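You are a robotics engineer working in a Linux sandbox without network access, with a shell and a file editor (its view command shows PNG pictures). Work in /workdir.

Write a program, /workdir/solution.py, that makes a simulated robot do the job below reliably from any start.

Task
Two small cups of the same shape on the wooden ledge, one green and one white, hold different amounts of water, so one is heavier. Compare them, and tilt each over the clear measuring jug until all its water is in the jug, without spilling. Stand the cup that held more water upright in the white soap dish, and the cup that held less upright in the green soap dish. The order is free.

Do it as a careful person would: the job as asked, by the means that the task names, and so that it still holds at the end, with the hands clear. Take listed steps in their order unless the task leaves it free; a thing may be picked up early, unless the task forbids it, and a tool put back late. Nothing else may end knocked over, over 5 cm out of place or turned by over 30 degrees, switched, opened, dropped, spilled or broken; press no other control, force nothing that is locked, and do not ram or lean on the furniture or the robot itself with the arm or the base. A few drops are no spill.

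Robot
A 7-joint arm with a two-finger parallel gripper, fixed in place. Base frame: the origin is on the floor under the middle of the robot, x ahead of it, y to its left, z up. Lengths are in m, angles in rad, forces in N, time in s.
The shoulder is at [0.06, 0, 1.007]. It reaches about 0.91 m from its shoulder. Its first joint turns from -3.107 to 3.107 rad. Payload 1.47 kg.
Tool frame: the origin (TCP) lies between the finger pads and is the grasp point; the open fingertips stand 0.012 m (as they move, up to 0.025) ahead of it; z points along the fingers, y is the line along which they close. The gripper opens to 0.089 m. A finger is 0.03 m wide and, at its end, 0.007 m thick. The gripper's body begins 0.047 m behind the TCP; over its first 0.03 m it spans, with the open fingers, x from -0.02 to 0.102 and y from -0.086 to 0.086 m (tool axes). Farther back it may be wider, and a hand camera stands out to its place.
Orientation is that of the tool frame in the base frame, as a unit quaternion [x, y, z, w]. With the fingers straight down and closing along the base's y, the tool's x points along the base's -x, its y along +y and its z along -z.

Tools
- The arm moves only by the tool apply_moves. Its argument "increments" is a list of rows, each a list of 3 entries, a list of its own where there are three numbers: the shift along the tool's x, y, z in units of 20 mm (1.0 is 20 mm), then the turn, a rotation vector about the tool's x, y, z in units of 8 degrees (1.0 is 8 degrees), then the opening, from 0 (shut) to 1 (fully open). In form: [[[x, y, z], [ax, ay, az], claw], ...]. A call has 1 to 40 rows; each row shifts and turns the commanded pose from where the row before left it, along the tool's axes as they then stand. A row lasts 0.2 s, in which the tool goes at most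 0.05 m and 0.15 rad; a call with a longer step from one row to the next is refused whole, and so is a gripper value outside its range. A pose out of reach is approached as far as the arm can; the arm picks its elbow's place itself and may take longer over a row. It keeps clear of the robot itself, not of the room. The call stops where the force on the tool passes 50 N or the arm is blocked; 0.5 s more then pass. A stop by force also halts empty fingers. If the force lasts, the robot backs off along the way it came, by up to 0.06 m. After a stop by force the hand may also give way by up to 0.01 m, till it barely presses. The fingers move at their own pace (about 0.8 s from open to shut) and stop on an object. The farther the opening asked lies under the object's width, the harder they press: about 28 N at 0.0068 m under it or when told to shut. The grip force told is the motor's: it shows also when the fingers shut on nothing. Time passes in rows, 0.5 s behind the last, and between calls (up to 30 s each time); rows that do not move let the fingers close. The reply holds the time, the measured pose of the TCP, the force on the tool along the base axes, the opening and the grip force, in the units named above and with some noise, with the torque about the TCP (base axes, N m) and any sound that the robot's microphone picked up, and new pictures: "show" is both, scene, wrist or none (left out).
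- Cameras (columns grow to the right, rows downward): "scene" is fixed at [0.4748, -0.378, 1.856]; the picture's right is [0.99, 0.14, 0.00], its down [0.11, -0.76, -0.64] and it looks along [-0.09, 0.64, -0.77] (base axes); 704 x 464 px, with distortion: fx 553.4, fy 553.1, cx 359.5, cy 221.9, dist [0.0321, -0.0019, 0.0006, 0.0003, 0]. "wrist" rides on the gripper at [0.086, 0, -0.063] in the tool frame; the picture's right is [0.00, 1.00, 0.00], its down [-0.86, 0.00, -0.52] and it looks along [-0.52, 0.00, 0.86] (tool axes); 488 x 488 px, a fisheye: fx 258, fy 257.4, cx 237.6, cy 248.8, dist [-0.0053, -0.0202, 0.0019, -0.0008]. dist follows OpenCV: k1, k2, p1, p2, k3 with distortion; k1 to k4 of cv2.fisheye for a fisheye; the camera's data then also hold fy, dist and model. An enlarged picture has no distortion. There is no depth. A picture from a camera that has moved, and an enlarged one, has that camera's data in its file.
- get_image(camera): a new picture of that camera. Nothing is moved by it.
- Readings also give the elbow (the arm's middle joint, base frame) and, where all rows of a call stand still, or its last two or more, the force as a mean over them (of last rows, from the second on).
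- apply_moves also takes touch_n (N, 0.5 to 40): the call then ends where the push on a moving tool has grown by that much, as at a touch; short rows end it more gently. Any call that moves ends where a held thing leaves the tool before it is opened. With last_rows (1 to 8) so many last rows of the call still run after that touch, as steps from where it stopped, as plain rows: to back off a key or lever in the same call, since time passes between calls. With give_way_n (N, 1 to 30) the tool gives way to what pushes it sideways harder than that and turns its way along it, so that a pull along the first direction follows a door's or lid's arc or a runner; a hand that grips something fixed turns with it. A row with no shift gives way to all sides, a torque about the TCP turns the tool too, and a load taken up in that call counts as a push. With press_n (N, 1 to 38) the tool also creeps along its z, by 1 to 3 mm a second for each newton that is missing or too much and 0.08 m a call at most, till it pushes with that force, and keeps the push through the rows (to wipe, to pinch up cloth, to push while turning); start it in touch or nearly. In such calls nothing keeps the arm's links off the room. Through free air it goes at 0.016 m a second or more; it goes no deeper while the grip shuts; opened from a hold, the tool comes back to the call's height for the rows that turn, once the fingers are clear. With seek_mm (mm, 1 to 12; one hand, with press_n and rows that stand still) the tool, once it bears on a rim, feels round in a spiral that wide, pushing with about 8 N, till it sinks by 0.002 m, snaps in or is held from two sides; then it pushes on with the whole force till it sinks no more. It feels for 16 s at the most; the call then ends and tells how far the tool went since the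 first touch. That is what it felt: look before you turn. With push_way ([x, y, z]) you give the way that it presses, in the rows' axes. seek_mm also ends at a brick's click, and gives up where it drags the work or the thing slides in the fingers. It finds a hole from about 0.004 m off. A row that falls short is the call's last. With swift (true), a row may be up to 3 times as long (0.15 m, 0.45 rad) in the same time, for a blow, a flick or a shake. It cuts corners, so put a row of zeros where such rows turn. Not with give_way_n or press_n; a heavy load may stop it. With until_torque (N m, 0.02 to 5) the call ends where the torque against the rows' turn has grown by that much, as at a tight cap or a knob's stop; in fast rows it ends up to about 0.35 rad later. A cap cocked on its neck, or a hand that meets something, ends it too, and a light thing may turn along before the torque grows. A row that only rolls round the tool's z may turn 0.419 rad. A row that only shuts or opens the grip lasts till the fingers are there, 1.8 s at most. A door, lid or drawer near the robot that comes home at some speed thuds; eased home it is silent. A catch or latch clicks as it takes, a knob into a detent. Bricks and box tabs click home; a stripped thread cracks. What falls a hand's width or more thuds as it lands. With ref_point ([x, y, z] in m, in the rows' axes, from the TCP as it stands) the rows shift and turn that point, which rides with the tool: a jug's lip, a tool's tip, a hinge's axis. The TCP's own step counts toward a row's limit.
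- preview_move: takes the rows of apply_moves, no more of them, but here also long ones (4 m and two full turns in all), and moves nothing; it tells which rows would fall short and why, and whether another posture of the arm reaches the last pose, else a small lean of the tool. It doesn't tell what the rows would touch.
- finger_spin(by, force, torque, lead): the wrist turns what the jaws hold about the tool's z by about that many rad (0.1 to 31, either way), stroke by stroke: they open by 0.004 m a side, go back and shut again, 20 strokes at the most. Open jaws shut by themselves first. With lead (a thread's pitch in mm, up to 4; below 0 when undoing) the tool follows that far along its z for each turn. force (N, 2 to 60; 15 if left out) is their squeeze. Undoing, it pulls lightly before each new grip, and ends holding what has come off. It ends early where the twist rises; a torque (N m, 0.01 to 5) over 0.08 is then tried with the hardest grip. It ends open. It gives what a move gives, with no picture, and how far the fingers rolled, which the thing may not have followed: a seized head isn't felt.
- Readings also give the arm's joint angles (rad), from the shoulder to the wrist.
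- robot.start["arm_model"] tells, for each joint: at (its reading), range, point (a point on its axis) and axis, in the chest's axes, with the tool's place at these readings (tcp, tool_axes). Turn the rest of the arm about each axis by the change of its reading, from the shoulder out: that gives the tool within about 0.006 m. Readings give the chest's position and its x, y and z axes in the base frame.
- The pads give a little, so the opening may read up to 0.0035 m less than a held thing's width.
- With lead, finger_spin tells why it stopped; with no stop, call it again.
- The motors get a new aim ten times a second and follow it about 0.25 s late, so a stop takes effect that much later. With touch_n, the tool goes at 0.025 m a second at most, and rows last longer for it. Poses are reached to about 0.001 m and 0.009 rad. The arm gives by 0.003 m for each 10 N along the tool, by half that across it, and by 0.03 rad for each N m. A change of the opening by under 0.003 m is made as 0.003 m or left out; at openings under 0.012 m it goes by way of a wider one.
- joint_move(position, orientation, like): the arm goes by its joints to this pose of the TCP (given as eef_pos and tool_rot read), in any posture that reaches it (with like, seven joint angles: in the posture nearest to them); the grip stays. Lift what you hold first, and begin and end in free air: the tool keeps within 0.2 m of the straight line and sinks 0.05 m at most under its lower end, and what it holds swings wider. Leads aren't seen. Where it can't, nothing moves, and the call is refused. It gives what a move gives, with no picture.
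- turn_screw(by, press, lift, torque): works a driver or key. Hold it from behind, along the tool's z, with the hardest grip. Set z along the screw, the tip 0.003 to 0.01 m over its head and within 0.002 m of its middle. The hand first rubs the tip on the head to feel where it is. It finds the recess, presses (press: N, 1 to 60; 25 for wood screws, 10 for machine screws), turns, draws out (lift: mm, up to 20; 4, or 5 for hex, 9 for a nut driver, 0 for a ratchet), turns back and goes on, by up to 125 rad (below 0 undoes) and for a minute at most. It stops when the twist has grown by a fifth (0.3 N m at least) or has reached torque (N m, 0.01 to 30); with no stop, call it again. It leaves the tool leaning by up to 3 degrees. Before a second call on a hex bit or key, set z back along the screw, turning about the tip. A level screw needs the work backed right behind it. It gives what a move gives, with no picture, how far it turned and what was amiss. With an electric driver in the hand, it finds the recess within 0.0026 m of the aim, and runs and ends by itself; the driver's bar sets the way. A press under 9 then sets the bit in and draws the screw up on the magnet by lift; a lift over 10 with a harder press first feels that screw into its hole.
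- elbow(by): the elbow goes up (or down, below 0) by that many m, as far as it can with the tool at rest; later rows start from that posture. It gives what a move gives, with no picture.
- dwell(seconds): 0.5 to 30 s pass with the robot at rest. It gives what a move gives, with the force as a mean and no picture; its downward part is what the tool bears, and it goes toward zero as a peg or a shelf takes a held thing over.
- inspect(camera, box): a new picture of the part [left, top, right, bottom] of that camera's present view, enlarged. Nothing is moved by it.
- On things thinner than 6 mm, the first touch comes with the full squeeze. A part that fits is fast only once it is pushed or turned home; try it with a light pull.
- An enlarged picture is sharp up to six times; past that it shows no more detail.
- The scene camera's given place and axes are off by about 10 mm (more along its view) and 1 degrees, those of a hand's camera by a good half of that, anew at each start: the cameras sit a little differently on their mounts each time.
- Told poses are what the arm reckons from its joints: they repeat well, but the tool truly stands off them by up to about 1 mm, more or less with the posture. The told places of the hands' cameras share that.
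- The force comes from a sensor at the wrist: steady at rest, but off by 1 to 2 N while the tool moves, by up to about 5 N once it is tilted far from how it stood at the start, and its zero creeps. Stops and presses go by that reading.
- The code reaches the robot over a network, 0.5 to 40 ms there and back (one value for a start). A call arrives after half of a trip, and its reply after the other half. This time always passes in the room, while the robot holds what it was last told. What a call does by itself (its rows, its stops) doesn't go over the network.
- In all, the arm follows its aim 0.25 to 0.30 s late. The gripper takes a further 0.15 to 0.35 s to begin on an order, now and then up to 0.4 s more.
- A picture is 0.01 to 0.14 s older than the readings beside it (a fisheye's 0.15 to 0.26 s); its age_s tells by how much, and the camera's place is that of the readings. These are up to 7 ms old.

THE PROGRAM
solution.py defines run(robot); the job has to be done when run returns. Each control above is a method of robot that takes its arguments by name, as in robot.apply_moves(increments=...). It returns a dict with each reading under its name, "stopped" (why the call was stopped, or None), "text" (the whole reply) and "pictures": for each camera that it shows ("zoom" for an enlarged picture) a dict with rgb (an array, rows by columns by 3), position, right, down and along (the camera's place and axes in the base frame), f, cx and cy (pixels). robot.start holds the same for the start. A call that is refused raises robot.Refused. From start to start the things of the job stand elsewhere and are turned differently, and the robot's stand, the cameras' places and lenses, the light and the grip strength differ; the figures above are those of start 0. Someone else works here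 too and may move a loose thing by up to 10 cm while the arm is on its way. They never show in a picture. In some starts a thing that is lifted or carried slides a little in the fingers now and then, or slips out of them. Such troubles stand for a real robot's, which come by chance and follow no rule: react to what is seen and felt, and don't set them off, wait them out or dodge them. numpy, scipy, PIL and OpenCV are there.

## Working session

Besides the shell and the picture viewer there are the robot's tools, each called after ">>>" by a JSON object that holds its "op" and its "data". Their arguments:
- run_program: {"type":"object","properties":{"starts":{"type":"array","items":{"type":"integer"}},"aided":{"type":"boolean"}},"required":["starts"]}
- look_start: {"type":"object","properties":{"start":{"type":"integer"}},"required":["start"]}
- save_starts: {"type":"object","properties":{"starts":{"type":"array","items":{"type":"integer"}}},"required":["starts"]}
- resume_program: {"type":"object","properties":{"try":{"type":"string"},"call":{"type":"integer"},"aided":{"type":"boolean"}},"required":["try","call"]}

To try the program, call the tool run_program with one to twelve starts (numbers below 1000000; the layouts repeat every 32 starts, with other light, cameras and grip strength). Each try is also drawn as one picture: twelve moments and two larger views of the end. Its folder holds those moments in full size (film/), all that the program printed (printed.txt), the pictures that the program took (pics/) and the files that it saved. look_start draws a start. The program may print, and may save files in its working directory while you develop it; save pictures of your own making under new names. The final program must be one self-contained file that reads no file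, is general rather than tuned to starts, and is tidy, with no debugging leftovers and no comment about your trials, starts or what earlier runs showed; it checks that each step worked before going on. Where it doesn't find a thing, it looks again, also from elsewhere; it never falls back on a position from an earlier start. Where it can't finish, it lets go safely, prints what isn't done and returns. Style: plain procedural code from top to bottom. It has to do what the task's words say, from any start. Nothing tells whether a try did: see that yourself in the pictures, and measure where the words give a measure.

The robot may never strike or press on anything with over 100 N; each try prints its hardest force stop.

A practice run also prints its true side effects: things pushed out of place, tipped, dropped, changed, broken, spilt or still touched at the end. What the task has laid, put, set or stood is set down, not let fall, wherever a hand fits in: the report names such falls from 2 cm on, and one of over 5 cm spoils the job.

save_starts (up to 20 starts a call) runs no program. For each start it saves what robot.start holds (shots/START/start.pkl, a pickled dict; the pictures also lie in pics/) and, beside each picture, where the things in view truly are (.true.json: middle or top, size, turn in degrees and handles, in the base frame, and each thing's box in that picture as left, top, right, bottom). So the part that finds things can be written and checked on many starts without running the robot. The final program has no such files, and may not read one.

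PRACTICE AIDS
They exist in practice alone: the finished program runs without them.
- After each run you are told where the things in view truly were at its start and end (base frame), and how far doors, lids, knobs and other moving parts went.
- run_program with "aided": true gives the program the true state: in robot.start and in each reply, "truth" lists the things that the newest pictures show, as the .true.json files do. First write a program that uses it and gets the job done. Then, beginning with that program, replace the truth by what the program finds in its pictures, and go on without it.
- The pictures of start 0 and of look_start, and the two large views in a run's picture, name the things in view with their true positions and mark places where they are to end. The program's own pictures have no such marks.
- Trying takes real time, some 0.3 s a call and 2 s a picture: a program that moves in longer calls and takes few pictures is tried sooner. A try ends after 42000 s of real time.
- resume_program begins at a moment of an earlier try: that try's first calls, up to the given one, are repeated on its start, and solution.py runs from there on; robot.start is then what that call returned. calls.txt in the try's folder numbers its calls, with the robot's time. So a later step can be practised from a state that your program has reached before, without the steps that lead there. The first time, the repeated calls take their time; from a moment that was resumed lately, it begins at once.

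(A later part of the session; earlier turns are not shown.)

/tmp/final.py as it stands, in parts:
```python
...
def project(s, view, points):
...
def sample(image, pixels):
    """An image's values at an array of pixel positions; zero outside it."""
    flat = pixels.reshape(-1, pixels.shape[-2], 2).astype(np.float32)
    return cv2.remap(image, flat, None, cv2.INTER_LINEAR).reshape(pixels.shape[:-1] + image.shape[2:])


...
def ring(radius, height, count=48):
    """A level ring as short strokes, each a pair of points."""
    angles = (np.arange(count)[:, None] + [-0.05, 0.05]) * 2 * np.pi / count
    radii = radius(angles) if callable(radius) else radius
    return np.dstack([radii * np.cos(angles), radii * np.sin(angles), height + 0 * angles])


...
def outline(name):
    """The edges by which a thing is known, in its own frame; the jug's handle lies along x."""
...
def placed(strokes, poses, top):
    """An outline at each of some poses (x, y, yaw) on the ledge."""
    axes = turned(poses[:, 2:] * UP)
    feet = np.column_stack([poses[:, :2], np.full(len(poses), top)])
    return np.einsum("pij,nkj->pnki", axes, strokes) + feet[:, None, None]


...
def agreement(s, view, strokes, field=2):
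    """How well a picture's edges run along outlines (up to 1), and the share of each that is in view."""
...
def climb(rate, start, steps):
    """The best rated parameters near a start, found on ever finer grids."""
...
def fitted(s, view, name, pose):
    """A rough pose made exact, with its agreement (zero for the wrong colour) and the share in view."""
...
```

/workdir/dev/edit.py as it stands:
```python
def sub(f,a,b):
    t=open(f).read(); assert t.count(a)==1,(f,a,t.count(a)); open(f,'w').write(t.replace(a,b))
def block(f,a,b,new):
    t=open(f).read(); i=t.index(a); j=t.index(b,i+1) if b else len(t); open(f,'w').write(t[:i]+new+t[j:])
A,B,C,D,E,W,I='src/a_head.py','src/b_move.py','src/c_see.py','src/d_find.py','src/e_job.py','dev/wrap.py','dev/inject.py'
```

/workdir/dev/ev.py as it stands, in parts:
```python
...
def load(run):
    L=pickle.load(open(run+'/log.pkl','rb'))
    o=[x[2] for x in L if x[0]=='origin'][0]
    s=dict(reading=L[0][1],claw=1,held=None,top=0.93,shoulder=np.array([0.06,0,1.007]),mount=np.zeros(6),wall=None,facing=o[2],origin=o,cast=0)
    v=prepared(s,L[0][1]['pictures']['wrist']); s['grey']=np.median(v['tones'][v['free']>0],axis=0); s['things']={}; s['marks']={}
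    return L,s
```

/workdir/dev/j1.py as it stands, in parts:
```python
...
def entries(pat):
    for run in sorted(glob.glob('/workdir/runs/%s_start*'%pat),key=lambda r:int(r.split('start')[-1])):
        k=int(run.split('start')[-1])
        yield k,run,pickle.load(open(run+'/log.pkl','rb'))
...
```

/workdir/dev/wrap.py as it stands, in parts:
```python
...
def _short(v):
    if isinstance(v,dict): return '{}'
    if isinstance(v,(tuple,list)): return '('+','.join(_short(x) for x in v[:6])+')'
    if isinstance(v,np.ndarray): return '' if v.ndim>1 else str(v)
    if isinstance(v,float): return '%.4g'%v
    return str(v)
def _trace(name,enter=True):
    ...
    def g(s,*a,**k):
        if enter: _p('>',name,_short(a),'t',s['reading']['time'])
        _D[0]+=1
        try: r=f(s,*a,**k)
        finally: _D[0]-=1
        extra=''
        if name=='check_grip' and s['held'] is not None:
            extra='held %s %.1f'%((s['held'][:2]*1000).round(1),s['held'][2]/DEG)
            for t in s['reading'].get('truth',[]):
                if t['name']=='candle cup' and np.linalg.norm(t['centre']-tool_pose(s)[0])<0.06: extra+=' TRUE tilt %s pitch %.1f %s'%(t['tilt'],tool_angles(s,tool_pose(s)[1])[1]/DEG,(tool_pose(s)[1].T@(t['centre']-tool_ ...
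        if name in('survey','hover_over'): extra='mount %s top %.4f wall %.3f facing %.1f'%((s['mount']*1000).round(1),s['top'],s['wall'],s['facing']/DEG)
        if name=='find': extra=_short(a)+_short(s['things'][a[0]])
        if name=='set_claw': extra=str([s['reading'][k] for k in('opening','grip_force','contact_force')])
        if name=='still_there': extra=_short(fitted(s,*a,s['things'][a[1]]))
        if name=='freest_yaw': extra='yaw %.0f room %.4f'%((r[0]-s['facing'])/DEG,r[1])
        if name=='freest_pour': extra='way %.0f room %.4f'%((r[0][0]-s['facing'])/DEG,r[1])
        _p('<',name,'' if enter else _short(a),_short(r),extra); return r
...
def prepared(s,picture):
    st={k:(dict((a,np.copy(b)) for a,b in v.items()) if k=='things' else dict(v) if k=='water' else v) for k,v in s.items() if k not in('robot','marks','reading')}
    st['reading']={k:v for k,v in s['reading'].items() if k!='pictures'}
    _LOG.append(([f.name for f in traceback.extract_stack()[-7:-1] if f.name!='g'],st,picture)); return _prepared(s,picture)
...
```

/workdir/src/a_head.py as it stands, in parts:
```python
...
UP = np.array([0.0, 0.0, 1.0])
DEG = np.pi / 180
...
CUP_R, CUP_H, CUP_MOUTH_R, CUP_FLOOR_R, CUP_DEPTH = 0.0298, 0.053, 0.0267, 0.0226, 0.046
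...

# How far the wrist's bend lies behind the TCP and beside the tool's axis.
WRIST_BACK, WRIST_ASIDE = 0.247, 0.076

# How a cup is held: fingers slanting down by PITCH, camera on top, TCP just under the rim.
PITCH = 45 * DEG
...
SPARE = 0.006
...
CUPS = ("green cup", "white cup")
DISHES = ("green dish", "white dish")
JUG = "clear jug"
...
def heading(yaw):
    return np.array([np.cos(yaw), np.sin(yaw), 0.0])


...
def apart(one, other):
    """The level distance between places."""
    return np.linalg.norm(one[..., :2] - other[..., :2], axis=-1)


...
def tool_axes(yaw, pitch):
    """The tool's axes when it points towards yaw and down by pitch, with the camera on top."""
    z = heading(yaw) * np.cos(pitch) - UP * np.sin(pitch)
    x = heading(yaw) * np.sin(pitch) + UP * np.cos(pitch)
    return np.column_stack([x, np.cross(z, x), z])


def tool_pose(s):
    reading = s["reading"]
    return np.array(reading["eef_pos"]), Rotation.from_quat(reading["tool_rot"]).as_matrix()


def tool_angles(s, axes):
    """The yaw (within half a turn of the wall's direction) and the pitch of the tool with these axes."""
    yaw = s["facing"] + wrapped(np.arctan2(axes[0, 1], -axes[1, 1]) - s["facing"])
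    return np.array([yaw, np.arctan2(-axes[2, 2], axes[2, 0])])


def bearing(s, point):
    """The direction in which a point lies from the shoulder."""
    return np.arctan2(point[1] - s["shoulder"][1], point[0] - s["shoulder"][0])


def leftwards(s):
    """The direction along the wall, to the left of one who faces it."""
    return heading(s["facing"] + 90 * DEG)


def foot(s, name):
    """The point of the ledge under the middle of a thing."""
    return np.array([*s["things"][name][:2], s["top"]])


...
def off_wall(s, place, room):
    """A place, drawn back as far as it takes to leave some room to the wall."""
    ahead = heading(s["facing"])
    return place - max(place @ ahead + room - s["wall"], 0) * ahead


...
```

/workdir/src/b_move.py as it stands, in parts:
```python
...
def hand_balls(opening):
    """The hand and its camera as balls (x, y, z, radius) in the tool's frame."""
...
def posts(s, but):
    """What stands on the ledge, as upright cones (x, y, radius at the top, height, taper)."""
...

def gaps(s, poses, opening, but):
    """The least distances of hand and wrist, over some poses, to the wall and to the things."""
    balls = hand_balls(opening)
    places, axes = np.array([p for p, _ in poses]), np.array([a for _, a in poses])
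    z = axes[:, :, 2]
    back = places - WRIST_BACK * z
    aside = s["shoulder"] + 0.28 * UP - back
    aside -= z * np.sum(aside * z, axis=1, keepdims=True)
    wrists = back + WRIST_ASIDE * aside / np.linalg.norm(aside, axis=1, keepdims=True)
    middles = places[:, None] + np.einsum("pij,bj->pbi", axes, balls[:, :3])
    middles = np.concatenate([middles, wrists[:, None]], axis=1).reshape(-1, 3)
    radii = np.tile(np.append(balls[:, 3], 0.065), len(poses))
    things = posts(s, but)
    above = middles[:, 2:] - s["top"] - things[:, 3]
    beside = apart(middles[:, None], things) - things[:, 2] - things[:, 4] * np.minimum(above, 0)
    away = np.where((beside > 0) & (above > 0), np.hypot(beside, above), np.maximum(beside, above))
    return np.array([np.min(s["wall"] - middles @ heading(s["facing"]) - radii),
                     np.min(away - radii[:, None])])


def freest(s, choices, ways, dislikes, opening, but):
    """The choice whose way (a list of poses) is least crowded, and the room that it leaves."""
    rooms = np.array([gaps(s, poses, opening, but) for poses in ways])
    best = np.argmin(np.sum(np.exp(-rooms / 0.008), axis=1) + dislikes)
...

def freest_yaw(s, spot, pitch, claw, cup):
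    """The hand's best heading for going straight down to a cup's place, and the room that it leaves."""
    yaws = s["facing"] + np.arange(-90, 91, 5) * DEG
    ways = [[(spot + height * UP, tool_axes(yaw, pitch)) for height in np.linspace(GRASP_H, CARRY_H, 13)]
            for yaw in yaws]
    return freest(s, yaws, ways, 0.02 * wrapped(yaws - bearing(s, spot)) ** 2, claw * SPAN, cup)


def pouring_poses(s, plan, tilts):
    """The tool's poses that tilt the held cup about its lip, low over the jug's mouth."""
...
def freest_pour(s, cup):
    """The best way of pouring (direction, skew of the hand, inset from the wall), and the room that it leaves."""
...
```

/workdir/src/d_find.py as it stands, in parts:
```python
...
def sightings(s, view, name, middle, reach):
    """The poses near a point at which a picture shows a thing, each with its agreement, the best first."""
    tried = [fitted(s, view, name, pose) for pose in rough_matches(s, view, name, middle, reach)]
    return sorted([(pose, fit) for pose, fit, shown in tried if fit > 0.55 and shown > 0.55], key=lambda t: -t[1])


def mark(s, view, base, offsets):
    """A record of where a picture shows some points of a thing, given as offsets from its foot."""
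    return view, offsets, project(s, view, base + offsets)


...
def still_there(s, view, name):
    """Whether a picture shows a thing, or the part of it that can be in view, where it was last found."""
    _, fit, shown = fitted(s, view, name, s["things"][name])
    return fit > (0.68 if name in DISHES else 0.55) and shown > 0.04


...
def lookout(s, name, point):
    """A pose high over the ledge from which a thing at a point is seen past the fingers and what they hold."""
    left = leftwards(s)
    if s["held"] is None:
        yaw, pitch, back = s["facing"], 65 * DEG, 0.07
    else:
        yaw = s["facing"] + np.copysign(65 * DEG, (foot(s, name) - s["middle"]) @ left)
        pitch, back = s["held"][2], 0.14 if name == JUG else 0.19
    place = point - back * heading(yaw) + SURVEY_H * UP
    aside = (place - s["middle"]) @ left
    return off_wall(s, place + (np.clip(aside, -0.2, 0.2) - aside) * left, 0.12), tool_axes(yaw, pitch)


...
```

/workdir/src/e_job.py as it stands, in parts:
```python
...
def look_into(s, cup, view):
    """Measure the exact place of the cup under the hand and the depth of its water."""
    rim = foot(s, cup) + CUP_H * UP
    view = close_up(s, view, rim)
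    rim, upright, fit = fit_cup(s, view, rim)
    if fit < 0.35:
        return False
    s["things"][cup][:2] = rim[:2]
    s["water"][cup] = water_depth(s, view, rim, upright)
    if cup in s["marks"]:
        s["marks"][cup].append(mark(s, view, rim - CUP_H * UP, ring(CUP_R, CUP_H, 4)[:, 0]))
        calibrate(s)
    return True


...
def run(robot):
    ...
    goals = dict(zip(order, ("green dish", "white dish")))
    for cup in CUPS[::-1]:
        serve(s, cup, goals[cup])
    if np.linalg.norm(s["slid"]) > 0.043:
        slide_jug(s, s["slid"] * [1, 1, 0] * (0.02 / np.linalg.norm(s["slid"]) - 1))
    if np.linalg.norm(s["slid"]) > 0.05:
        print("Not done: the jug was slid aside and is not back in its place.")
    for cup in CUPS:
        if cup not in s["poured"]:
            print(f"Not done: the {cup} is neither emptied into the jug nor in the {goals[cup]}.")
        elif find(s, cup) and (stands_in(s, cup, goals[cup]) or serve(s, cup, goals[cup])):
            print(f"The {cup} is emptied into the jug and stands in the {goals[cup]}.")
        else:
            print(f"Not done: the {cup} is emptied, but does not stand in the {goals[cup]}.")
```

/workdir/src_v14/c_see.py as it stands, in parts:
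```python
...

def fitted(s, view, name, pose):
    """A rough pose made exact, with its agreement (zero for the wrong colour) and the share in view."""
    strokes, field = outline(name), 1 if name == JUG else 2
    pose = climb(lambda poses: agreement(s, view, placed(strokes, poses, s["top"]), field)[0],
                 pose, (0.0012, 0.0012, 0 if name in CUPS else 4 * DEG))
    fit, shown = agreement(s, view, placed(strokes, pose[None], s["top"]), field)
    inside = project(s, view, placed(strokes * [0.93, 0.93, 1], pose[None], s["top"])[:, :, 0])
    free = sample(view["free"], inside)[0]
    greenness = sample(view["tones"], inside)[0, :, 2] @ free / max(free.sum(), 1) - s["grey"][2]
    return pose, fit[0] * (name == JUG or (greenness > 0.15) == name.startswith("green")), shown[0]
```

```bash
cd /workdir && cat > dev/k1.py <<'E'
import sys; sys.path.insert(0,'/workdir/dev')
from j1 import *
for k,run,L in entries(sys.argv[1]):
    out=[]
    for i,(stack,s,pic) in enumerate(L):
        if pic.get('model')!='fisheye' or stack[-1]!='look' or stack[-2] not in('pick_up','hover_over'): continue
        p=tool_pose(s)[0]
        if p[2]>s['top']+0.12: continue
        cup=min(CUPS,key=lambda c:apart(foot(s,c),p))
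        v=prepared(s,pic)
        out.append(stack[-2][0]+cup[0]+':'+'/'.join('%.0f'%(100*fitted(dict(s,top=s['top']+h),v,cup,s['things'][cup])[1]) for h in(-.006,-.003,0,.003,.006)))
    print(k,*out[:9])
E
python3 dev/k1.py 021
cat > dev/k2.py <<'E'
import sys; sys.path.insert(0,'/workdir/dev')
from j1 import *
R=[]
for k,run,L in entries(sys.argv[1]):
    for i,(stack,s,pic) in enumerate(L):
        if pic.get('model')!='fisheye': continue
        p,a=tool_pose(s); w=p-WRIST_BACK*a[:,2]-s['shoulder']
        R.append((np.linalg.norm(w),s['reading']['joint angles'][3],stack[-2]+'H'*(s['held'] is not None),k))
import collections
for lo in np.arange(0.5,0.76,0.02):
    r=[x for x in R if lo<=x[0]<lo+.02]
    if r: print('%.2f'%lo,len(r),'j4 %.2f..%.2f'%(min(x[1] for x in r),max(x[1] for x in r)),dict(collections.Counter(x[2] for x in r)))
E
python3 dev/k2.py '0[12][19]'
```

```text
34 hg:-0/-0/-0/0/-0 hg:77/81/83/83/81 hw:20/18/18/18/16 hw:66/70/77/78/72 pw:59/65/75/76/47 hg:76/80/83/83/79 pg:70/74/80/82/57
37 hg:0/0/0/0/0 hg:81/84/85/79/55 hw:7/7/8/8/8 hw:68/62/63/48/31 pw:69/77/67/37/33 hg:80/84/84/76/47 pg:76/80/88/52/41
44 hg:0/0/0/0/0 hg:82/82/83/80/66 hw:1/-1/1/1/2 hw:74/74/75/66/46 pw:71/74/83/48/46 hg:82/84/85/81/67 pg:75/83/82/50/50
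46 hg:-0/0/0/0/-0 hg:81/80/81/75/58 hw:0/1/3/1/-1 hw:67/70/74/69/55 pw:66/72/82/52/44 hg:81/80/81/74/55 pg:74/84/78/48/38
47 hg:0/0/0/0/0 hg:80/81/72/49/43 hw:18/16/16/14/13 hw:72/64/55/38/31 pw:71/78/40/35/32 hw:66/63/53/34/31 hw:67/61/50/32/29 hw:65/63/57/35/30 pw:73/78/40/34/31Traceback (most recent call last):
  File "/workdir/dev/k2.py", line 4, in <module>
    for k,run,L in entries(sys.argv[1]):
                   ~~~~~~~^^^^^^^^^^^^^
  File "/workdir/dev/j1.py", line 15, in entries
    yield k,run,pickle.load(open(run+'/log.pkl','rb'))
                            ~~~~^^^^^^^^^^^^^^^^^^^^^
FileNotFoundError: [Errno 2] No such file or directory: '/workdir/runs/019_start34/log.pkl'
```

```bash
cd /workdir && ls runs/*/log.pkl | tr '\n' ' '; df -h . | tail -1; python3 dev/k2.py '021'; echo;  python3 dev/k2.py '01[346]'
```

```text
runs/002_start0/log.pkl runs/003_start0/log.pkl runs/004_start0/log.pkl runs/004_start128/log.pkl runs/004_start32/log.pkl runs/004_start64/log.pkl runs/004_start96/log.pkl runs/005_start0/log.pkl runs/008_start2/log.pkl runs/008_start3/log.pkl runs/009_start1/log.pkl runs/009_start12/log.pkl runs/009_start15/log.pkl runs/009_start4/log.pkl runs/009_start5/log.pkl runs/009_start6/log.pkl runs/009_start7/log.pkl runs/009_start8/log.pkl runs/009_start9/log.pkl runs/010_start0/log.pkl runs/010_start8/log.pkl runs/011_start8/log.pkl runs/012_start8/log.pkl runs/013_start0/log.pkl runs/013_start12/log.pkl runs/013_start15/log.pkl runs/013_start2/log.pkl runs/013_start3/log.pkl runs/013_start5/log.pkl runs/013_start6/log.pkl runs/013_start7/log.pkl runs/014_start1/log.pkl runs/014_start10/log.pkl runs/014_start11/log.pkl runs/014_start13/log.pkl runs/014_start14/log.pkl runs/014_start16/log.pkl runs/014_start17/log.pkl runs/014_start18/log.pkl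 runs/014_start19/log.pkl runs/014_start4/log.pkl runs/014_start9/log.pkl runs/015_start37/log.pkl runs/015_start39/log.pkl runs/015_start41/log.pkl runs/015_start47/log.pkl runs/016_start37/log.pkl runs/016_start39/log.pkl runs/017_start39/log.pkl runs/018_start37/log.pkl runs/019_start32/log.pkl runs/019_start40/log.pkl runs/019_start41/log.pkl runs/019_start49/log.pkl runs/021_start34/log.pkl runs/021_start37/log.pkl runs/021_start44/log.pkl runs/021_start46/log.pkl runs/021_start47/log.pkl /dev/vda        252G  4.6G   77G   6% /
0.50 17 j4 1.94..2.09 {'survey': 1, 'findH': 1, 'hover_over': 11, 'pick_up': 2, 'check_gripH': 2}
0.52 13 j4 1.82..2.02 {'survey': 1, 'hover_over': 4, 'find': 2, 'findH': 3, 'check_gripH': 2, 'pick_up': 1}
0.54 32 j4 1.71..1.93 {'find': 3, 'findH': 6, 'survey': 2, 'hover_over': 14, 'check_gripH': 4, 'pick_up': 3}
0.56 12 j4 1.64..1.82 {'findH': 6, 'survey': 3, 'find': 2, 'check_gripH': 1}
0.58 39 j4 1.54..1.75 {'survey': 9, 'find': 9, 'stands_in': 6, 'check_gripH': 6, 'findH': 6, 'hover_over': 3}
0.60 24 j4 1.46..1.62 {'find': 10, 'findH': 4, 'survey': 2, 'check_gripH': 2, 'hover_over': 6}
0.62 38 j4 1.17..1.48 {'find': 17, 'stands_in': 4, 'run': 3, 'survey': 3, 'check_gripH': 7, 'findH': 4}
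0.64 9 j4 1.10..1.29 {'find': 3, 'stands_in': 2, 'check_gripH': 1, 'survey': 2, 'run': 1}
0.66 14 j4 0.95..1.12 {'run': 1, 'find': 10, 'findH': 2, 'survey': 1}
0.68 13 j4 0.38..1.03 {'find': 6, 'findH': 2, 'stands_in': 4, 'survey': 1}
0.70 11 j4 0.34..0.68 {'findH': 6, 'find': 5}

0.50 19 j4 1.91..2.10 {'check_gripH': 5, 'survey': 1, 'hover_over': 10, 'pick_up': 3}
0.52 17 j4 1.85..1.95 {'survey': 6, 'check_gripH': 5, 'pick_up': 2, 'hover_over': 4}
0.54 71 j4 1.75..1.94 {'survey': 21, 'check_gripH': 40, 'find': 3, 'hover_over': 6, 'pick_up': 1}
0.56 48 j4 1.62..1.82 {'check_gripH': 22, 'find': 13, 'hover_over': 3, 'survey': 10}
0.58 86 j4 1.50..1.75 {'survey': 24, 'find': 50, 'check_gripH': 7, 'hover_over': 1, 'pick_up': 1, 'findH': 1, 'stands_in': 2}
0.60 62 j4 1.36..1.62 {'survey': 22, 'find': 22, 'check_gripH': 14, 'hover_over': 2, 'stands_in': 2}
0.62 57 j4 1.14..1.48 {'run': 13, 'check_gripH': 10, 'find': 21, 'survey': 13}
0.64 41 j4 0.91..1.31 {'find': 24, 'survey': 6, 'run': 6, 'findH': 1, 'stands_in': 4}
0.66 9 j4 0.81..1.17 {'find': 5, 'run': 2, 'check_gripH': 1, 'survey': 1}
0.68 18 j4 0.60..1.03 {'find': 10, 'check_gripH': 7, 'survey': 1}
0.70 3 j4 0.39..0.59 {'check_gripH': 1, 'find': 2}
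```

```bash
cd /workdir && cat > dev/k3.py <<'E'
import sys; sys.path.insert(0,'/workdir/dev')
from j1 import *
for k,run,L in entries(sys.argv[1]):
    for i,(stack,s,pic) in enumerate(L):
        if pic.get('model')!='fisheye' or stack[-2] in('find','stands_in','run'): continue
        p,a=tool_pose(s); w=p-WRIST_BACK*a[:,2]-s['shoulder']
        if np.linalg.norm(w)>0.655: print(run[-12:],stack[-3:],'%.3f'%np.linalg.norm(w),p,(tool_angles(s,a)-[s['facing'],0])/DEG,s['shoulder'],s['reading']['joint angles'])
E
python3 dev/k3.py '01[346]'
```

```text
/014_start13 ['pick_up', 'check_grip', 'look'] 0.662 [0.607 0.133 1.154] [54.988 44.91 ] [ 0.06  -0.     1.007] [0.326, 0.466, -0.642, 1.129, 1.025, 1.906, -1.838]
/014_start14 ['pour', 'check_grip', 'look'] 0.699 [0.572 0.237 1.142] [82.245 43.885] [ 0.06  -0.     1.007] [0.354, 0.827, -0.792, 0.6, 1.354, 2.279, -1.915]
/014_start14 ['pour', 'check_grip', 'look'] 0.700 [0.573 0.236 1.143] [82.103 43.864] [ 0.06  -0.     1.007] [0.344, 0.831, -0.784, 0.59, 1.354, 2.279, -1.908]
/014_start14 ['pour', 'check_grip', 'look'] 0.698 [0.572 0.236 1.141] [81.929 45.407] [ 0.06  -0.     1.007] [2.854, -0.895, -1.958, 0.735, -0.031, 1.93, -1.548]
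/014_start14 ['pour', 'check_grip', 'look'] 0.697 [0.572 0.236 1.14 ] [81.737 45.427] [ 0.06  -0.     1.007] [2.808, -1.047, -1.566, 0.744, -0.36, 1.951, -1.408]
/013_start15 ['run', 'survey', 'look'] 0.682 [0.315 0.433 1.29 ] [-0.233 74.861] [0.06  0.    1.007] [1.066, 0.14, 0.014, 0.979, -0.079, 1.77, 0.283]
/013_start15 ['run', 'survey', 'look'] 0.672 [0.459 0.277 1.29 ] [ 0.026 75.194] [0.06  0.    1.007] [0.665, 0.066, -0.089, 1.073, 0.056, 1.749, -0.194]
/013_start15 ['pour', 'check_grip', 'look'] 0.686 [0.513 0.325 1.141] [90.329 46.13 ] [0.06  0.    1.007] [0.426, 0.595, -0.227, 0.874, 0.848, 2.023, -1.897]
/013_start15 ['pour', 'check_grip', 'look'] 0.683 [0.513 0.325 1.141] [89.803 46.173] [0.06  0.    1.007] [0.419, 0.574, -0.209, 0.909, 0.836, 1.998, -1.902]
/013_start15 ['pour', 'check_grip', 'look'] 0.683 [0.513 0.324 1.14 ] [90.039 46.181] [0.06  0.    1.007] [0.246, 0.562, 0.117, 0.93, 0.668, 1.932, -1.848]
/013_start15 ['pour', 'check_grip', 'look'] 0.682 [0.512 0.324 1.139] [89.656 45.914] [0.06  0.    1.007] [0.262, 0.562, 0.086, 0.93, 0.689, 1.937, -1.848]
```

```bash
cd /workdir && cat > dev/k4.py <<'E'
import sys; sys.path.insert(0,'/workdir/dev')
from j1 import *
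R=[]
for k,run,L in entries(sys.argv[1]):
    for i,(stack,s,pic) in enumerate(L):
        if pic.get('model')!='fisheye': continue
        p,a=tool_pose(s); z=a[:,2]; back=p-WRIST_BACK*z
        aside=s['shoulder']+0.28*UP-back; aside-=z*(aside@z)
        w=back+WRIST_ASIDE*aside/np.linalg.norm(aside)-s['shoulder']
        R.append((np.linalg.norm(w),s['reading']['joint angles'][3],np.linalg.norm(back-s['shoulder'])))
for lo in np.arange(0.5,0.76,0.01):
    r=[x for x in R if lo<=x[0]<lo+.01]
    if r: print('%.2f'%lo,len(r),'j4 %.2f..%.2f'%(min(x[1] for x in r),max(x[1] for x in r)),'back %.3f..%.3f'%(min(x[2] for x in r),max(x[2] for x in r)))
E
python3 dev/k4.py '01[346]'; cat dev/lay.py dev/mc.py
```

```text
0.50 18 j4 1.75..1.78 back 0.557..0.581
0.51 21 j4 1.66..1.74 back 0.569..0.586
0.52 33 j4 1.60..1.69 back 0.578..0.602
0.53 44 j4 1.55..1.63 back 0.576..0.603
0.54 40 j4 1.49..1.58 back 0.593..0.615
0.55 7 j4 1.46..1.48 back 0.610..0.622
0.56 40 j4 1.36..1.46 back 0.607..0.636
0.57 22 j4 1.29..1.40 back 0.617..0.639
0.58 23 j4 1.21..1.36 back 0.625..0.653
0.59 29 j4 1.14..1.26 back 0.623..0.659
0.60 7 j4 1.13..1.18 back 0.631..0.667
0.61 11 j4 0.98..1.08 back 0.645..0.685
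0.62 12 j4 0.89..0.98 back 0.647..0.696
0.63 3 j4 0.81..0.87 back 0.673..0.698
0.64 6 j4 0.39..0.74 back 0.697..0.718
import json,numpy as np,pickle,glob
out=[]
for k in range(20):
    T=json.load(open(f'/workdir/shots/{k}/pics/000_scene.true.json'))['things']
    fs=glob.glob(f'/workdir/runs/01[234]_start{k}/out.txt')
    l=[l for l in open(fs[0]) if '< survey' in l][0].split(); wall=float(l[l.index('wall')+1]); fa=np.radians(45*np.sign(float(l[l.index('facing')+1])))
    n=np.array([np.cos(fa),np.sin(fa)]); lf=np.array([-n[1],n[0]])
    th=sorted([t for t in T if t['name'] in('candle cup','measuring jug','soap dish')],key=lambda t:np.dot(t['centre'][:2],lf))
    if len(th)<5: print(k,'missing'); continue
    out.append(dict(k=k,wall=wall,facing=fa,things={nm:np.array([*t['centre'][:2],np.radians(t['yaw'])]) for nm,t in zip(('white dish','green cup','clear jug','white cup','green dish'),th)}))
    j=out[-1]['things']['clear jug']; j[:2]-=0.014*np.array([np.cos(j[2]),np.sin(j[2])])
    print(k,wall,' '.join('%4.0f,%3.0f'%(1000*(p[:2]-j[:2])@lf,1000*(wall-p[:2]@n)) for p in out[-1]['things'].values()))
pickle.dump(out,open('/workdir/dev/layouts.pkl','wb'))
import pickle,glob,sys
for f in sorted(glob.glob('/workdir/src_v14/[a-b]_*.py')): exec(open(f).read())
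LAY=pickle.load(open('/workdir/dev/layouts.pkl','rb')); rng=np.random.default_rng(1)
def posts(s,but):
    x,y,yaw=s['things'][JUG]; c,n=np.cos(yaw),np.sin(yaw)
    out=[(x,y,JUG_R,JUG_H,0.083),(x-0.059*c,y-0.059*n,0.015,JUG_H,0.3),(x+.068*c,y+.068*n,0.013,JUG_H-.008,0),(x+.089*c,y+.089*n,0.013,JUG_H-.012,0)]
    return np.array(out)
def gap(s,places,axes,opening):
    b=hand_balls(opening); m=(places[:,None]+b[:,:3]@axes.T).reshape(-1,3); r=np.tile(b[:,3],len(places)); t=posts(s,None)
    above=m[:,2:]-s['top']-t[:,3]; beside=np.linalg.norm(m[:,None,:2]-t[:,:2],axis=2)-t[:,2]-t[:,4]*np.minimum(above,0)
    away=np.where((beside>0)&(above>0),np.hypot(beside,above),np.maximum(beside,above))
    return min(np.min(s['wall']-m@heading(s['facing'])-r)+0.002,np.min(away-r[:,None]))
def best(s,cup,ways,pitches,op=0.0765,backs=(0,)):
    g=-1
    for p in pitches:
      for back,rise in ways:
       for bk in backs:
        for yaw in s['facing']+np.array(sorted(range(-90,91,5),key=abs))*DEG:
            ax=tool_axes(yaw,p*DEG); a=foot(s,cup)+GRASP_H*UP-bk*ax[:,2]; b=a-back*heading(yaw)+rise*UP; c=b.copy(); c[2]=s['top']+0.2
            g=max(g,gap(s,np.vstack([np.linspace(a,b,5),np.linspace(b,c,6)]),ax,op))
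            if g>0.004: return g
    return g
V=[(0,0.05)]; S=V+[(0.04,0.04),(0.09,0.03)]
opts={'vertical':(V,[45]),'slant':(S,[45]),'slant+pitch':(S,[45,32,60]),'slant+narrow':(S,[45],0.07),'all':(S,[45,32,60],0.07,(0,0.01))}
cnt={k:0 for k in opts}; cs={k:0 for k in opts}; n=0
for l in LAY:
    lf=heading(l['facing']+90*DEG); m=0
    while m<15:
        s=dict(l,top=0.93,things={k:v.copy() for k,v in l['things'].items()}); s['wall']=0.01+round((l['wall']-.01)/.05)*.05
        s['things'][JUG]+=rng.uniform(0.03,0.1)*heading(rng.uniform(0,6.283)); P=posts(s,None)
        d=s['wall']-P[:,:2]@heading(s['facing'])[:2]
        if (d-P[:,2]).min()<0.003 or d[0]>0.16: continue
        if any((apart(P[[0,2,3]],foot(s,c))-P[[0,2,3],2]).min()<CUP_R for c in CUPS): continue
        m+=1; n+=1; cup=min(CUPS,key=lambda c:apart(foot(s,c),foot(s,JUG)))
        for k,o in opts.items():
            if best(s,cup,*o)<0.004:
                cnt[k]+=1; q=dict(s,things=dict(s['things'])); q['things'][JUG]=s['things'][JUG]+0.042*lf*np.sign((foot(s,JUG)-foot(s,cup))@lf)
                cs[k]+=best(q,cup,*o)<0.004
print(n,'blocked',cnt,'still blocked after a shift of the jug',{k:int(v) for k,v in cs.items()})
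```

```bash
cd /workdir && cp -r src src_v21 && python3 - <<'E'
exec(open('dev/edit.py').read())
sub(A,'''# How far the wrist's bend lies behind the TCP and beside the tool's axis.
WRIST_BACK, WRIST_ASIDE = 0.247, 0.076
''','''# How far the wrist's bend lies behind the TCP and beside the tool's axis, and at most from the shoulder.
WRIST_BACK, WRIST_ASIDE, WRIST_REACH = 0.247, 0.076, 0.65
''')
sub(A,'''def bearing(s, point):''','''def wrist_bend(s, place, axes):
    """About where the wrist's bend lies for a pose of the tool, with the elbow up."""
    back = place - WRIST_BACK * axes[:, 2]
    aside = axes[:, :2] @ axes[:, :2].T @ (s["shoulder"] + 0.28 * UP - back)
    return back + WRIST_ASIDE * aside / np.linalg.norm(aside)


def bearing(s, point):''')
block(B,'def gaps(','def freest_yaw(','''def gaps(s, poses, opening, but):
    """The least distances of hand and wrist, over some poses, to the wall, the things and the end of the reach."""
    balls = hand_balls(opening)
    wrists = np.array([wrist_bend(s, *pose) for pose in poses])
    middles = np.vstack([place + balls[:, :3] @ axes.T for place, axes in poses] + [wrists])
    radii = np.append(np.tile(balls[:, 3], len(poses)), np.full(len(poses), 0.065))
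    things = posts(s, but)
    above = middles[:, 2:] - s["top"] - things[:, 3]
    beside = apart(middles[:, None], things) - things[:, 2] - things[:, 4] * np.minimum(above, 0)
    away = np.where((beside > 0) & (above > 0), np.hypot(beside, above), np.maximum(beside, above))
    return np.array([np.min(s["wall"] - middles @ heading(s["facing"]) - radii),
                     np.min(away - radii[:, None]),
                     WRIST_REACH - np.linalg.norm(wrists - s["shoulder"], axis=1).max()])


def freest(s, choices, ways, dislikes, opening, but):
    """The choice whose way (a list of poses) is least crowded, and the room that it leaves."""
    rooms = np.array([gaps(s, poses, opening, but) for poses in ways])
    best = np.argmin(np.sum(np.exp(-rooms / 0.008), axis=1) + dislikes)
    return choices[best], min(rooms[best, 0] + SPARE, rooms[best, 1])


''')
sub(D,'''    return off_wall(s, place + (np.clip(aside, -0.2, 0.2) - aside) * left, 0.12), tool_axes(yaw, pitch)
''','''    place, axes = off_wall(s, place + (np.clip(aside, -0.2, 0.2) - aside) * left, 0.12), tool_axes(yaw, pitch)
    stretch = wrist_bend(s, place, axes) - s["shoulder"]
    return place - stretch * max(1 - 0.92 * WRIST_REACH / np.linalg.norm(stretch), 0), axes
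''')
sub(D,'''    _, fit, shown = fitted(s, view, name, s["things"][name])
    return fit > (0.68 if name in DISHES else 0.55) and shown > 0.04
''','''    tried = [fitted(s, view, name, s["things"][name], s["top"] + height)
             for height in ((-0.003, 0, 0.003) if name in CUPS else (0,))]
    return any(fit > (0.68 if name in DISHES else 0.55) and shown > 0.04 for _, fit, shown in tried)
''')
sub(D,'fitted(s, view, name, pose) for','fitted(s, view, name, pose, s["top"]) for')
block(C,'def fitted(',None,'''def fitted(s, view, name, pose, top):
    """A rough pose made exact, with its agreement (zero for the wrong colour) and the share in view."""
    strokes, field = outline(name), 1 if name == JUG else 2
    pose = climb(lambda poses: agreement(s, view, placed(strokes, poses, top), field)[0],
                 pose, (0.0012, 0.0012, 0 if name in CUPS else 4 * DEG))
    fit, shown = agreement(s, view, placed(strokes, pose[None], top), field)
    inside = project(s, view, placed(strokes * [0.93, 0.93, 1], pose[None], top)[:, :, 0])
    free = sample(view["free"], inside)[0]
    greenness = sample(view["tones"], inside)[0, :, 2] @ free / max(free.sum(), 1) - s["grey"][2]
    return pose, fit[0] * (name == JUG or (greenness > 0.15) == name.startswith("green")), shown[0]


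''')
sub(E,'''    if cup in s["marks"]:
        s["marks"][cup].append(mark(s, view, rim - CUP_H * UP, ring(CUP_R, CUP_H, 4)[:, 0]))
''','''    if cup not in s["poured"]:
        s["marks"].setdefault(cup, []).append(mark(s, view, rim - CUP_H * UP, ring(CUP_R, CUP_H, 4)[:, 0]))
''')
sub(W,"extra=_short(fitted(s,*a,s['things'][a[1]]))","extra=_short(max([fitted(s,*a,s['things'][a[1]],s['top']+h) for h in ((-.003,0,.003) if a[1] in CUPS else (0,))],key=lambda t:t[1]))")
E
grep -n "fitted(" src/*.py
cat > dev/k5.py <<'E'
import pickle,glob,sys
for f in sorted(glob.glob('/workdir/src/[a-b]_*.py')): exec(open(f).read())
LAY=pickle.load(open('/workdir/dev/layouts.pkl','rb'))
for l in LAY:
    out=[]
    for a,d in((0,0),(-.06,0),(.06,0),(0,.03),(0,-.04)):
        s=dict(l,top=0.93,things={k:v.copy() for k,v in l['things'].items()},shoulder=np.array([.06,0,1.007]),tall=[],held=np.array([0.005,-0.005,PITCH]))
        s['things'][JUG]+=a*leftwards(s)+min(d,s['wall']-foot(s,JUG)@heading(s['facing'])-0.064)*heading(s['facing'])
        s['reading']={'eef_pos':[0,0,0],'tool_rot':Rotation.from_matrix(tool_axes(s['facing'],PITCH)).as_quat()}
        plan,room=freest_pour(s,CUPS[0])
        g=gaps(s,pouring_poses(s,plan,np.linspace(0,110,8)*DEG),2*CUP_R,CUPS[0])
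        out.append('%4.0f/%3.0f/%2.0f w%3.0f r%3.0f'%((plan[0]-s['facing'])/DEG,plan[1]/DEG,plan[2]*1000,g[0]*1000,g[2]*1000))
    print('%2d'%l['k'],l['wall'],' | '.join(out))
E
python3 dev/k5.py
```

```text
src/c_see.py:163:def fitted(s, view, name, pose, top):
src/d_find.py:5:    tried = [fitted(s, view, name, pose, s["top"]) for pose in rough_matches(s, view, name, middle, reach)]
src/d_find.py:118:    tried = [fitted(s, view, name, s["things"][name], s["top"] + height)
 0 0.612  -90/  0/14 w 25 r 79 |   90/  0/14 w 25 r 46 |  -90/  0/14 w 25 r111 |  -90/ 16/14 w 12 r107 |  -90/  0/ 0 w 51 r 96
 1 0.61  -90/  8/14 w 15 r 76 |  -90/  8/14 w 15 r 37 |  -90/  8/14 w 15 r111 |  -90/ 16/14 w 12 r 92 |  -90/  0/ 0 w 35 r 70
 2 0.562   90/  0/ 0 w 60 r116 |   90/  0/ 0 w 60 r 80 |  -90/  0/ 0 w 60 r153 |   90/  0/ 0 w 30 r 98 |   80/  0/ 0 w 84 r162
 3 0.612  -90/  0/ 7 w 30 r 72 |  -90/  0/ 7 w 30 r 33 |  -90/  0/ 7 w 30 r106 |  -90/  8/14 w 13 r 79 |  -90/  0/ 0 w 63 r 93
 4 0.61   90/  0/ 7 w 24 r 62 |   90/  0/ 7 w 24 r 29 |  -90/  0/ 7 w 24 r 96 |   90/-16/14 w 14 r 92 |   90/  0/ 0 w 57 r 83
 5 0.612  -90/  8/14 w 17 r 70 |   90/ -8/14 w 17 r105 |  -90/  8/14 w 17 r 37 |  -90/ 16/14 w 12 r 85 |  -90/  0/ 0 w 37 r 65
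 6 0.66  -90/  8/14 w 18 r 44 |   90/-16/14 w 25 r 36 |  -90/  8/14 w 18 r 77 |  -90/ 16/14 w 12 r 58 |  -90/  0/ 0 w 38 r 39
 7 0.611  -90/  0/ 0 w 47 r 80 |   90/  0/ 0 w 47 r 47 |  -90/  0/ 0 w 47 r116 |  -90/  0/ 7 w 24 r 66 |   80/  0/ 0 w 71 r132
 8 0.603  -90/  0/ 7 w 30 r 72 |   90/  0/ 7 w 30 r107 |  -90/  0/ 7 w 30 r 39 |  -90/  8/14 w 13 r 79 |  -90/  0/ 0 w 63 r 93
 9 0.61  -90/  0/ 0 w 56 r 90 |  -90/  0/ 0 w 56 r 50 |  -90/  0/ 0 w 56 r126 |  -90/  0/ 7 w 33 r 75 |   80/  0/ 0 w 80 r140
10 0.613   90/  0/ 0 w 58 r 68 | -100/  0/ 0 w 50 r 59 |  -90/  0/ 0 w 58 r103 |   90/  0/ 0 w 28 r 50 |   80/  0/ 0 w 82 r119
11 0.61  -90/  0/ 7 w 22 r 69 |   90/  0/ 7 w 22 r 36 |  -90/  0/ 7 w 22 r103 |  -90/ 16/14 w 12 r 99 |  -90/  0/ 0 w 55 r 90
12 0.611   90/  0/ 0 w 31 r 60 | -100/  0/ 7 w 30 r 59 |  -90/  0/ 0 w 31 r 94 |   90/ -8/14 w 21 r 71 |   90/  0/ 0 w 71 r 85
13 0.613  -90/  0/ 7 w 30 r 48 | -100/  0/ 7 w 22 r 44 |  -90/  0/ 7 w 30 r 85 |  -90/  8/14 w 13 r 55 |  -90/  0/ 0 w 63 r 68
14 0.661  -90/  0/ 7 w 29 r 37 | -100/  0/ 7 w 20 r 39 |  -90/  0/ 7 w 29 r 70 |  -90/  8/14 w 12 r 44 |  -90/  0/ 0 w 62 r 60
15 0.71 -100/  0/ 7 w 35 r 43 | -100/  0/ 7 w 35 r 36 |  -90/  0/ 0 w 36 r 51 |  -90/  8/14 w 26 r 36 |   80/  0/ 0 w 60 r 78
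16 0.663  -90/  0/ 0 w 63 r 75 | -100/  0/ 0 w 55 r 76 |  -90/  0/ 0 w 63 r105 |  -90/  0/ 0 w 33 r 54 |   80/  0/ 0 w 87 r127
17 0.609  -90/  0/ 7 w 21 r 95 |   90/  0/ 7 w 21 r 60 |  -90/  0/ 7 w 21 r114 |  -90/ 16/14 w 12 r125 |  -90/  0/ 0 w 54 r117
18 0.61  -90/  0/14 w 21 r 96 |   90/  0/14 w 21 r 61 |   90/  0/14 w 21 r114 |  -90/ 16/14 w 12 r126 |  -90/  0/ 0 w 47 r114
19 0.614   90/  0/ 0 w 39 r 61 | -100/  0/ 0 w 31 r 54 |  -90/  0/ 0 w 39 r 95 |   90/  0/14 w 23 r 50 |   80/  0/ 0 w 63 r113
```

```bash
cd /workdir && cat src/*.py dev/wrap.py > solution.py && python3 -c "import ast;ast.parse(open('solution.py').read())" && rm -f runs/00[2-9]_*/log.pkl runs/01[012]_*/log.pkl
```

```text
(no output)
```

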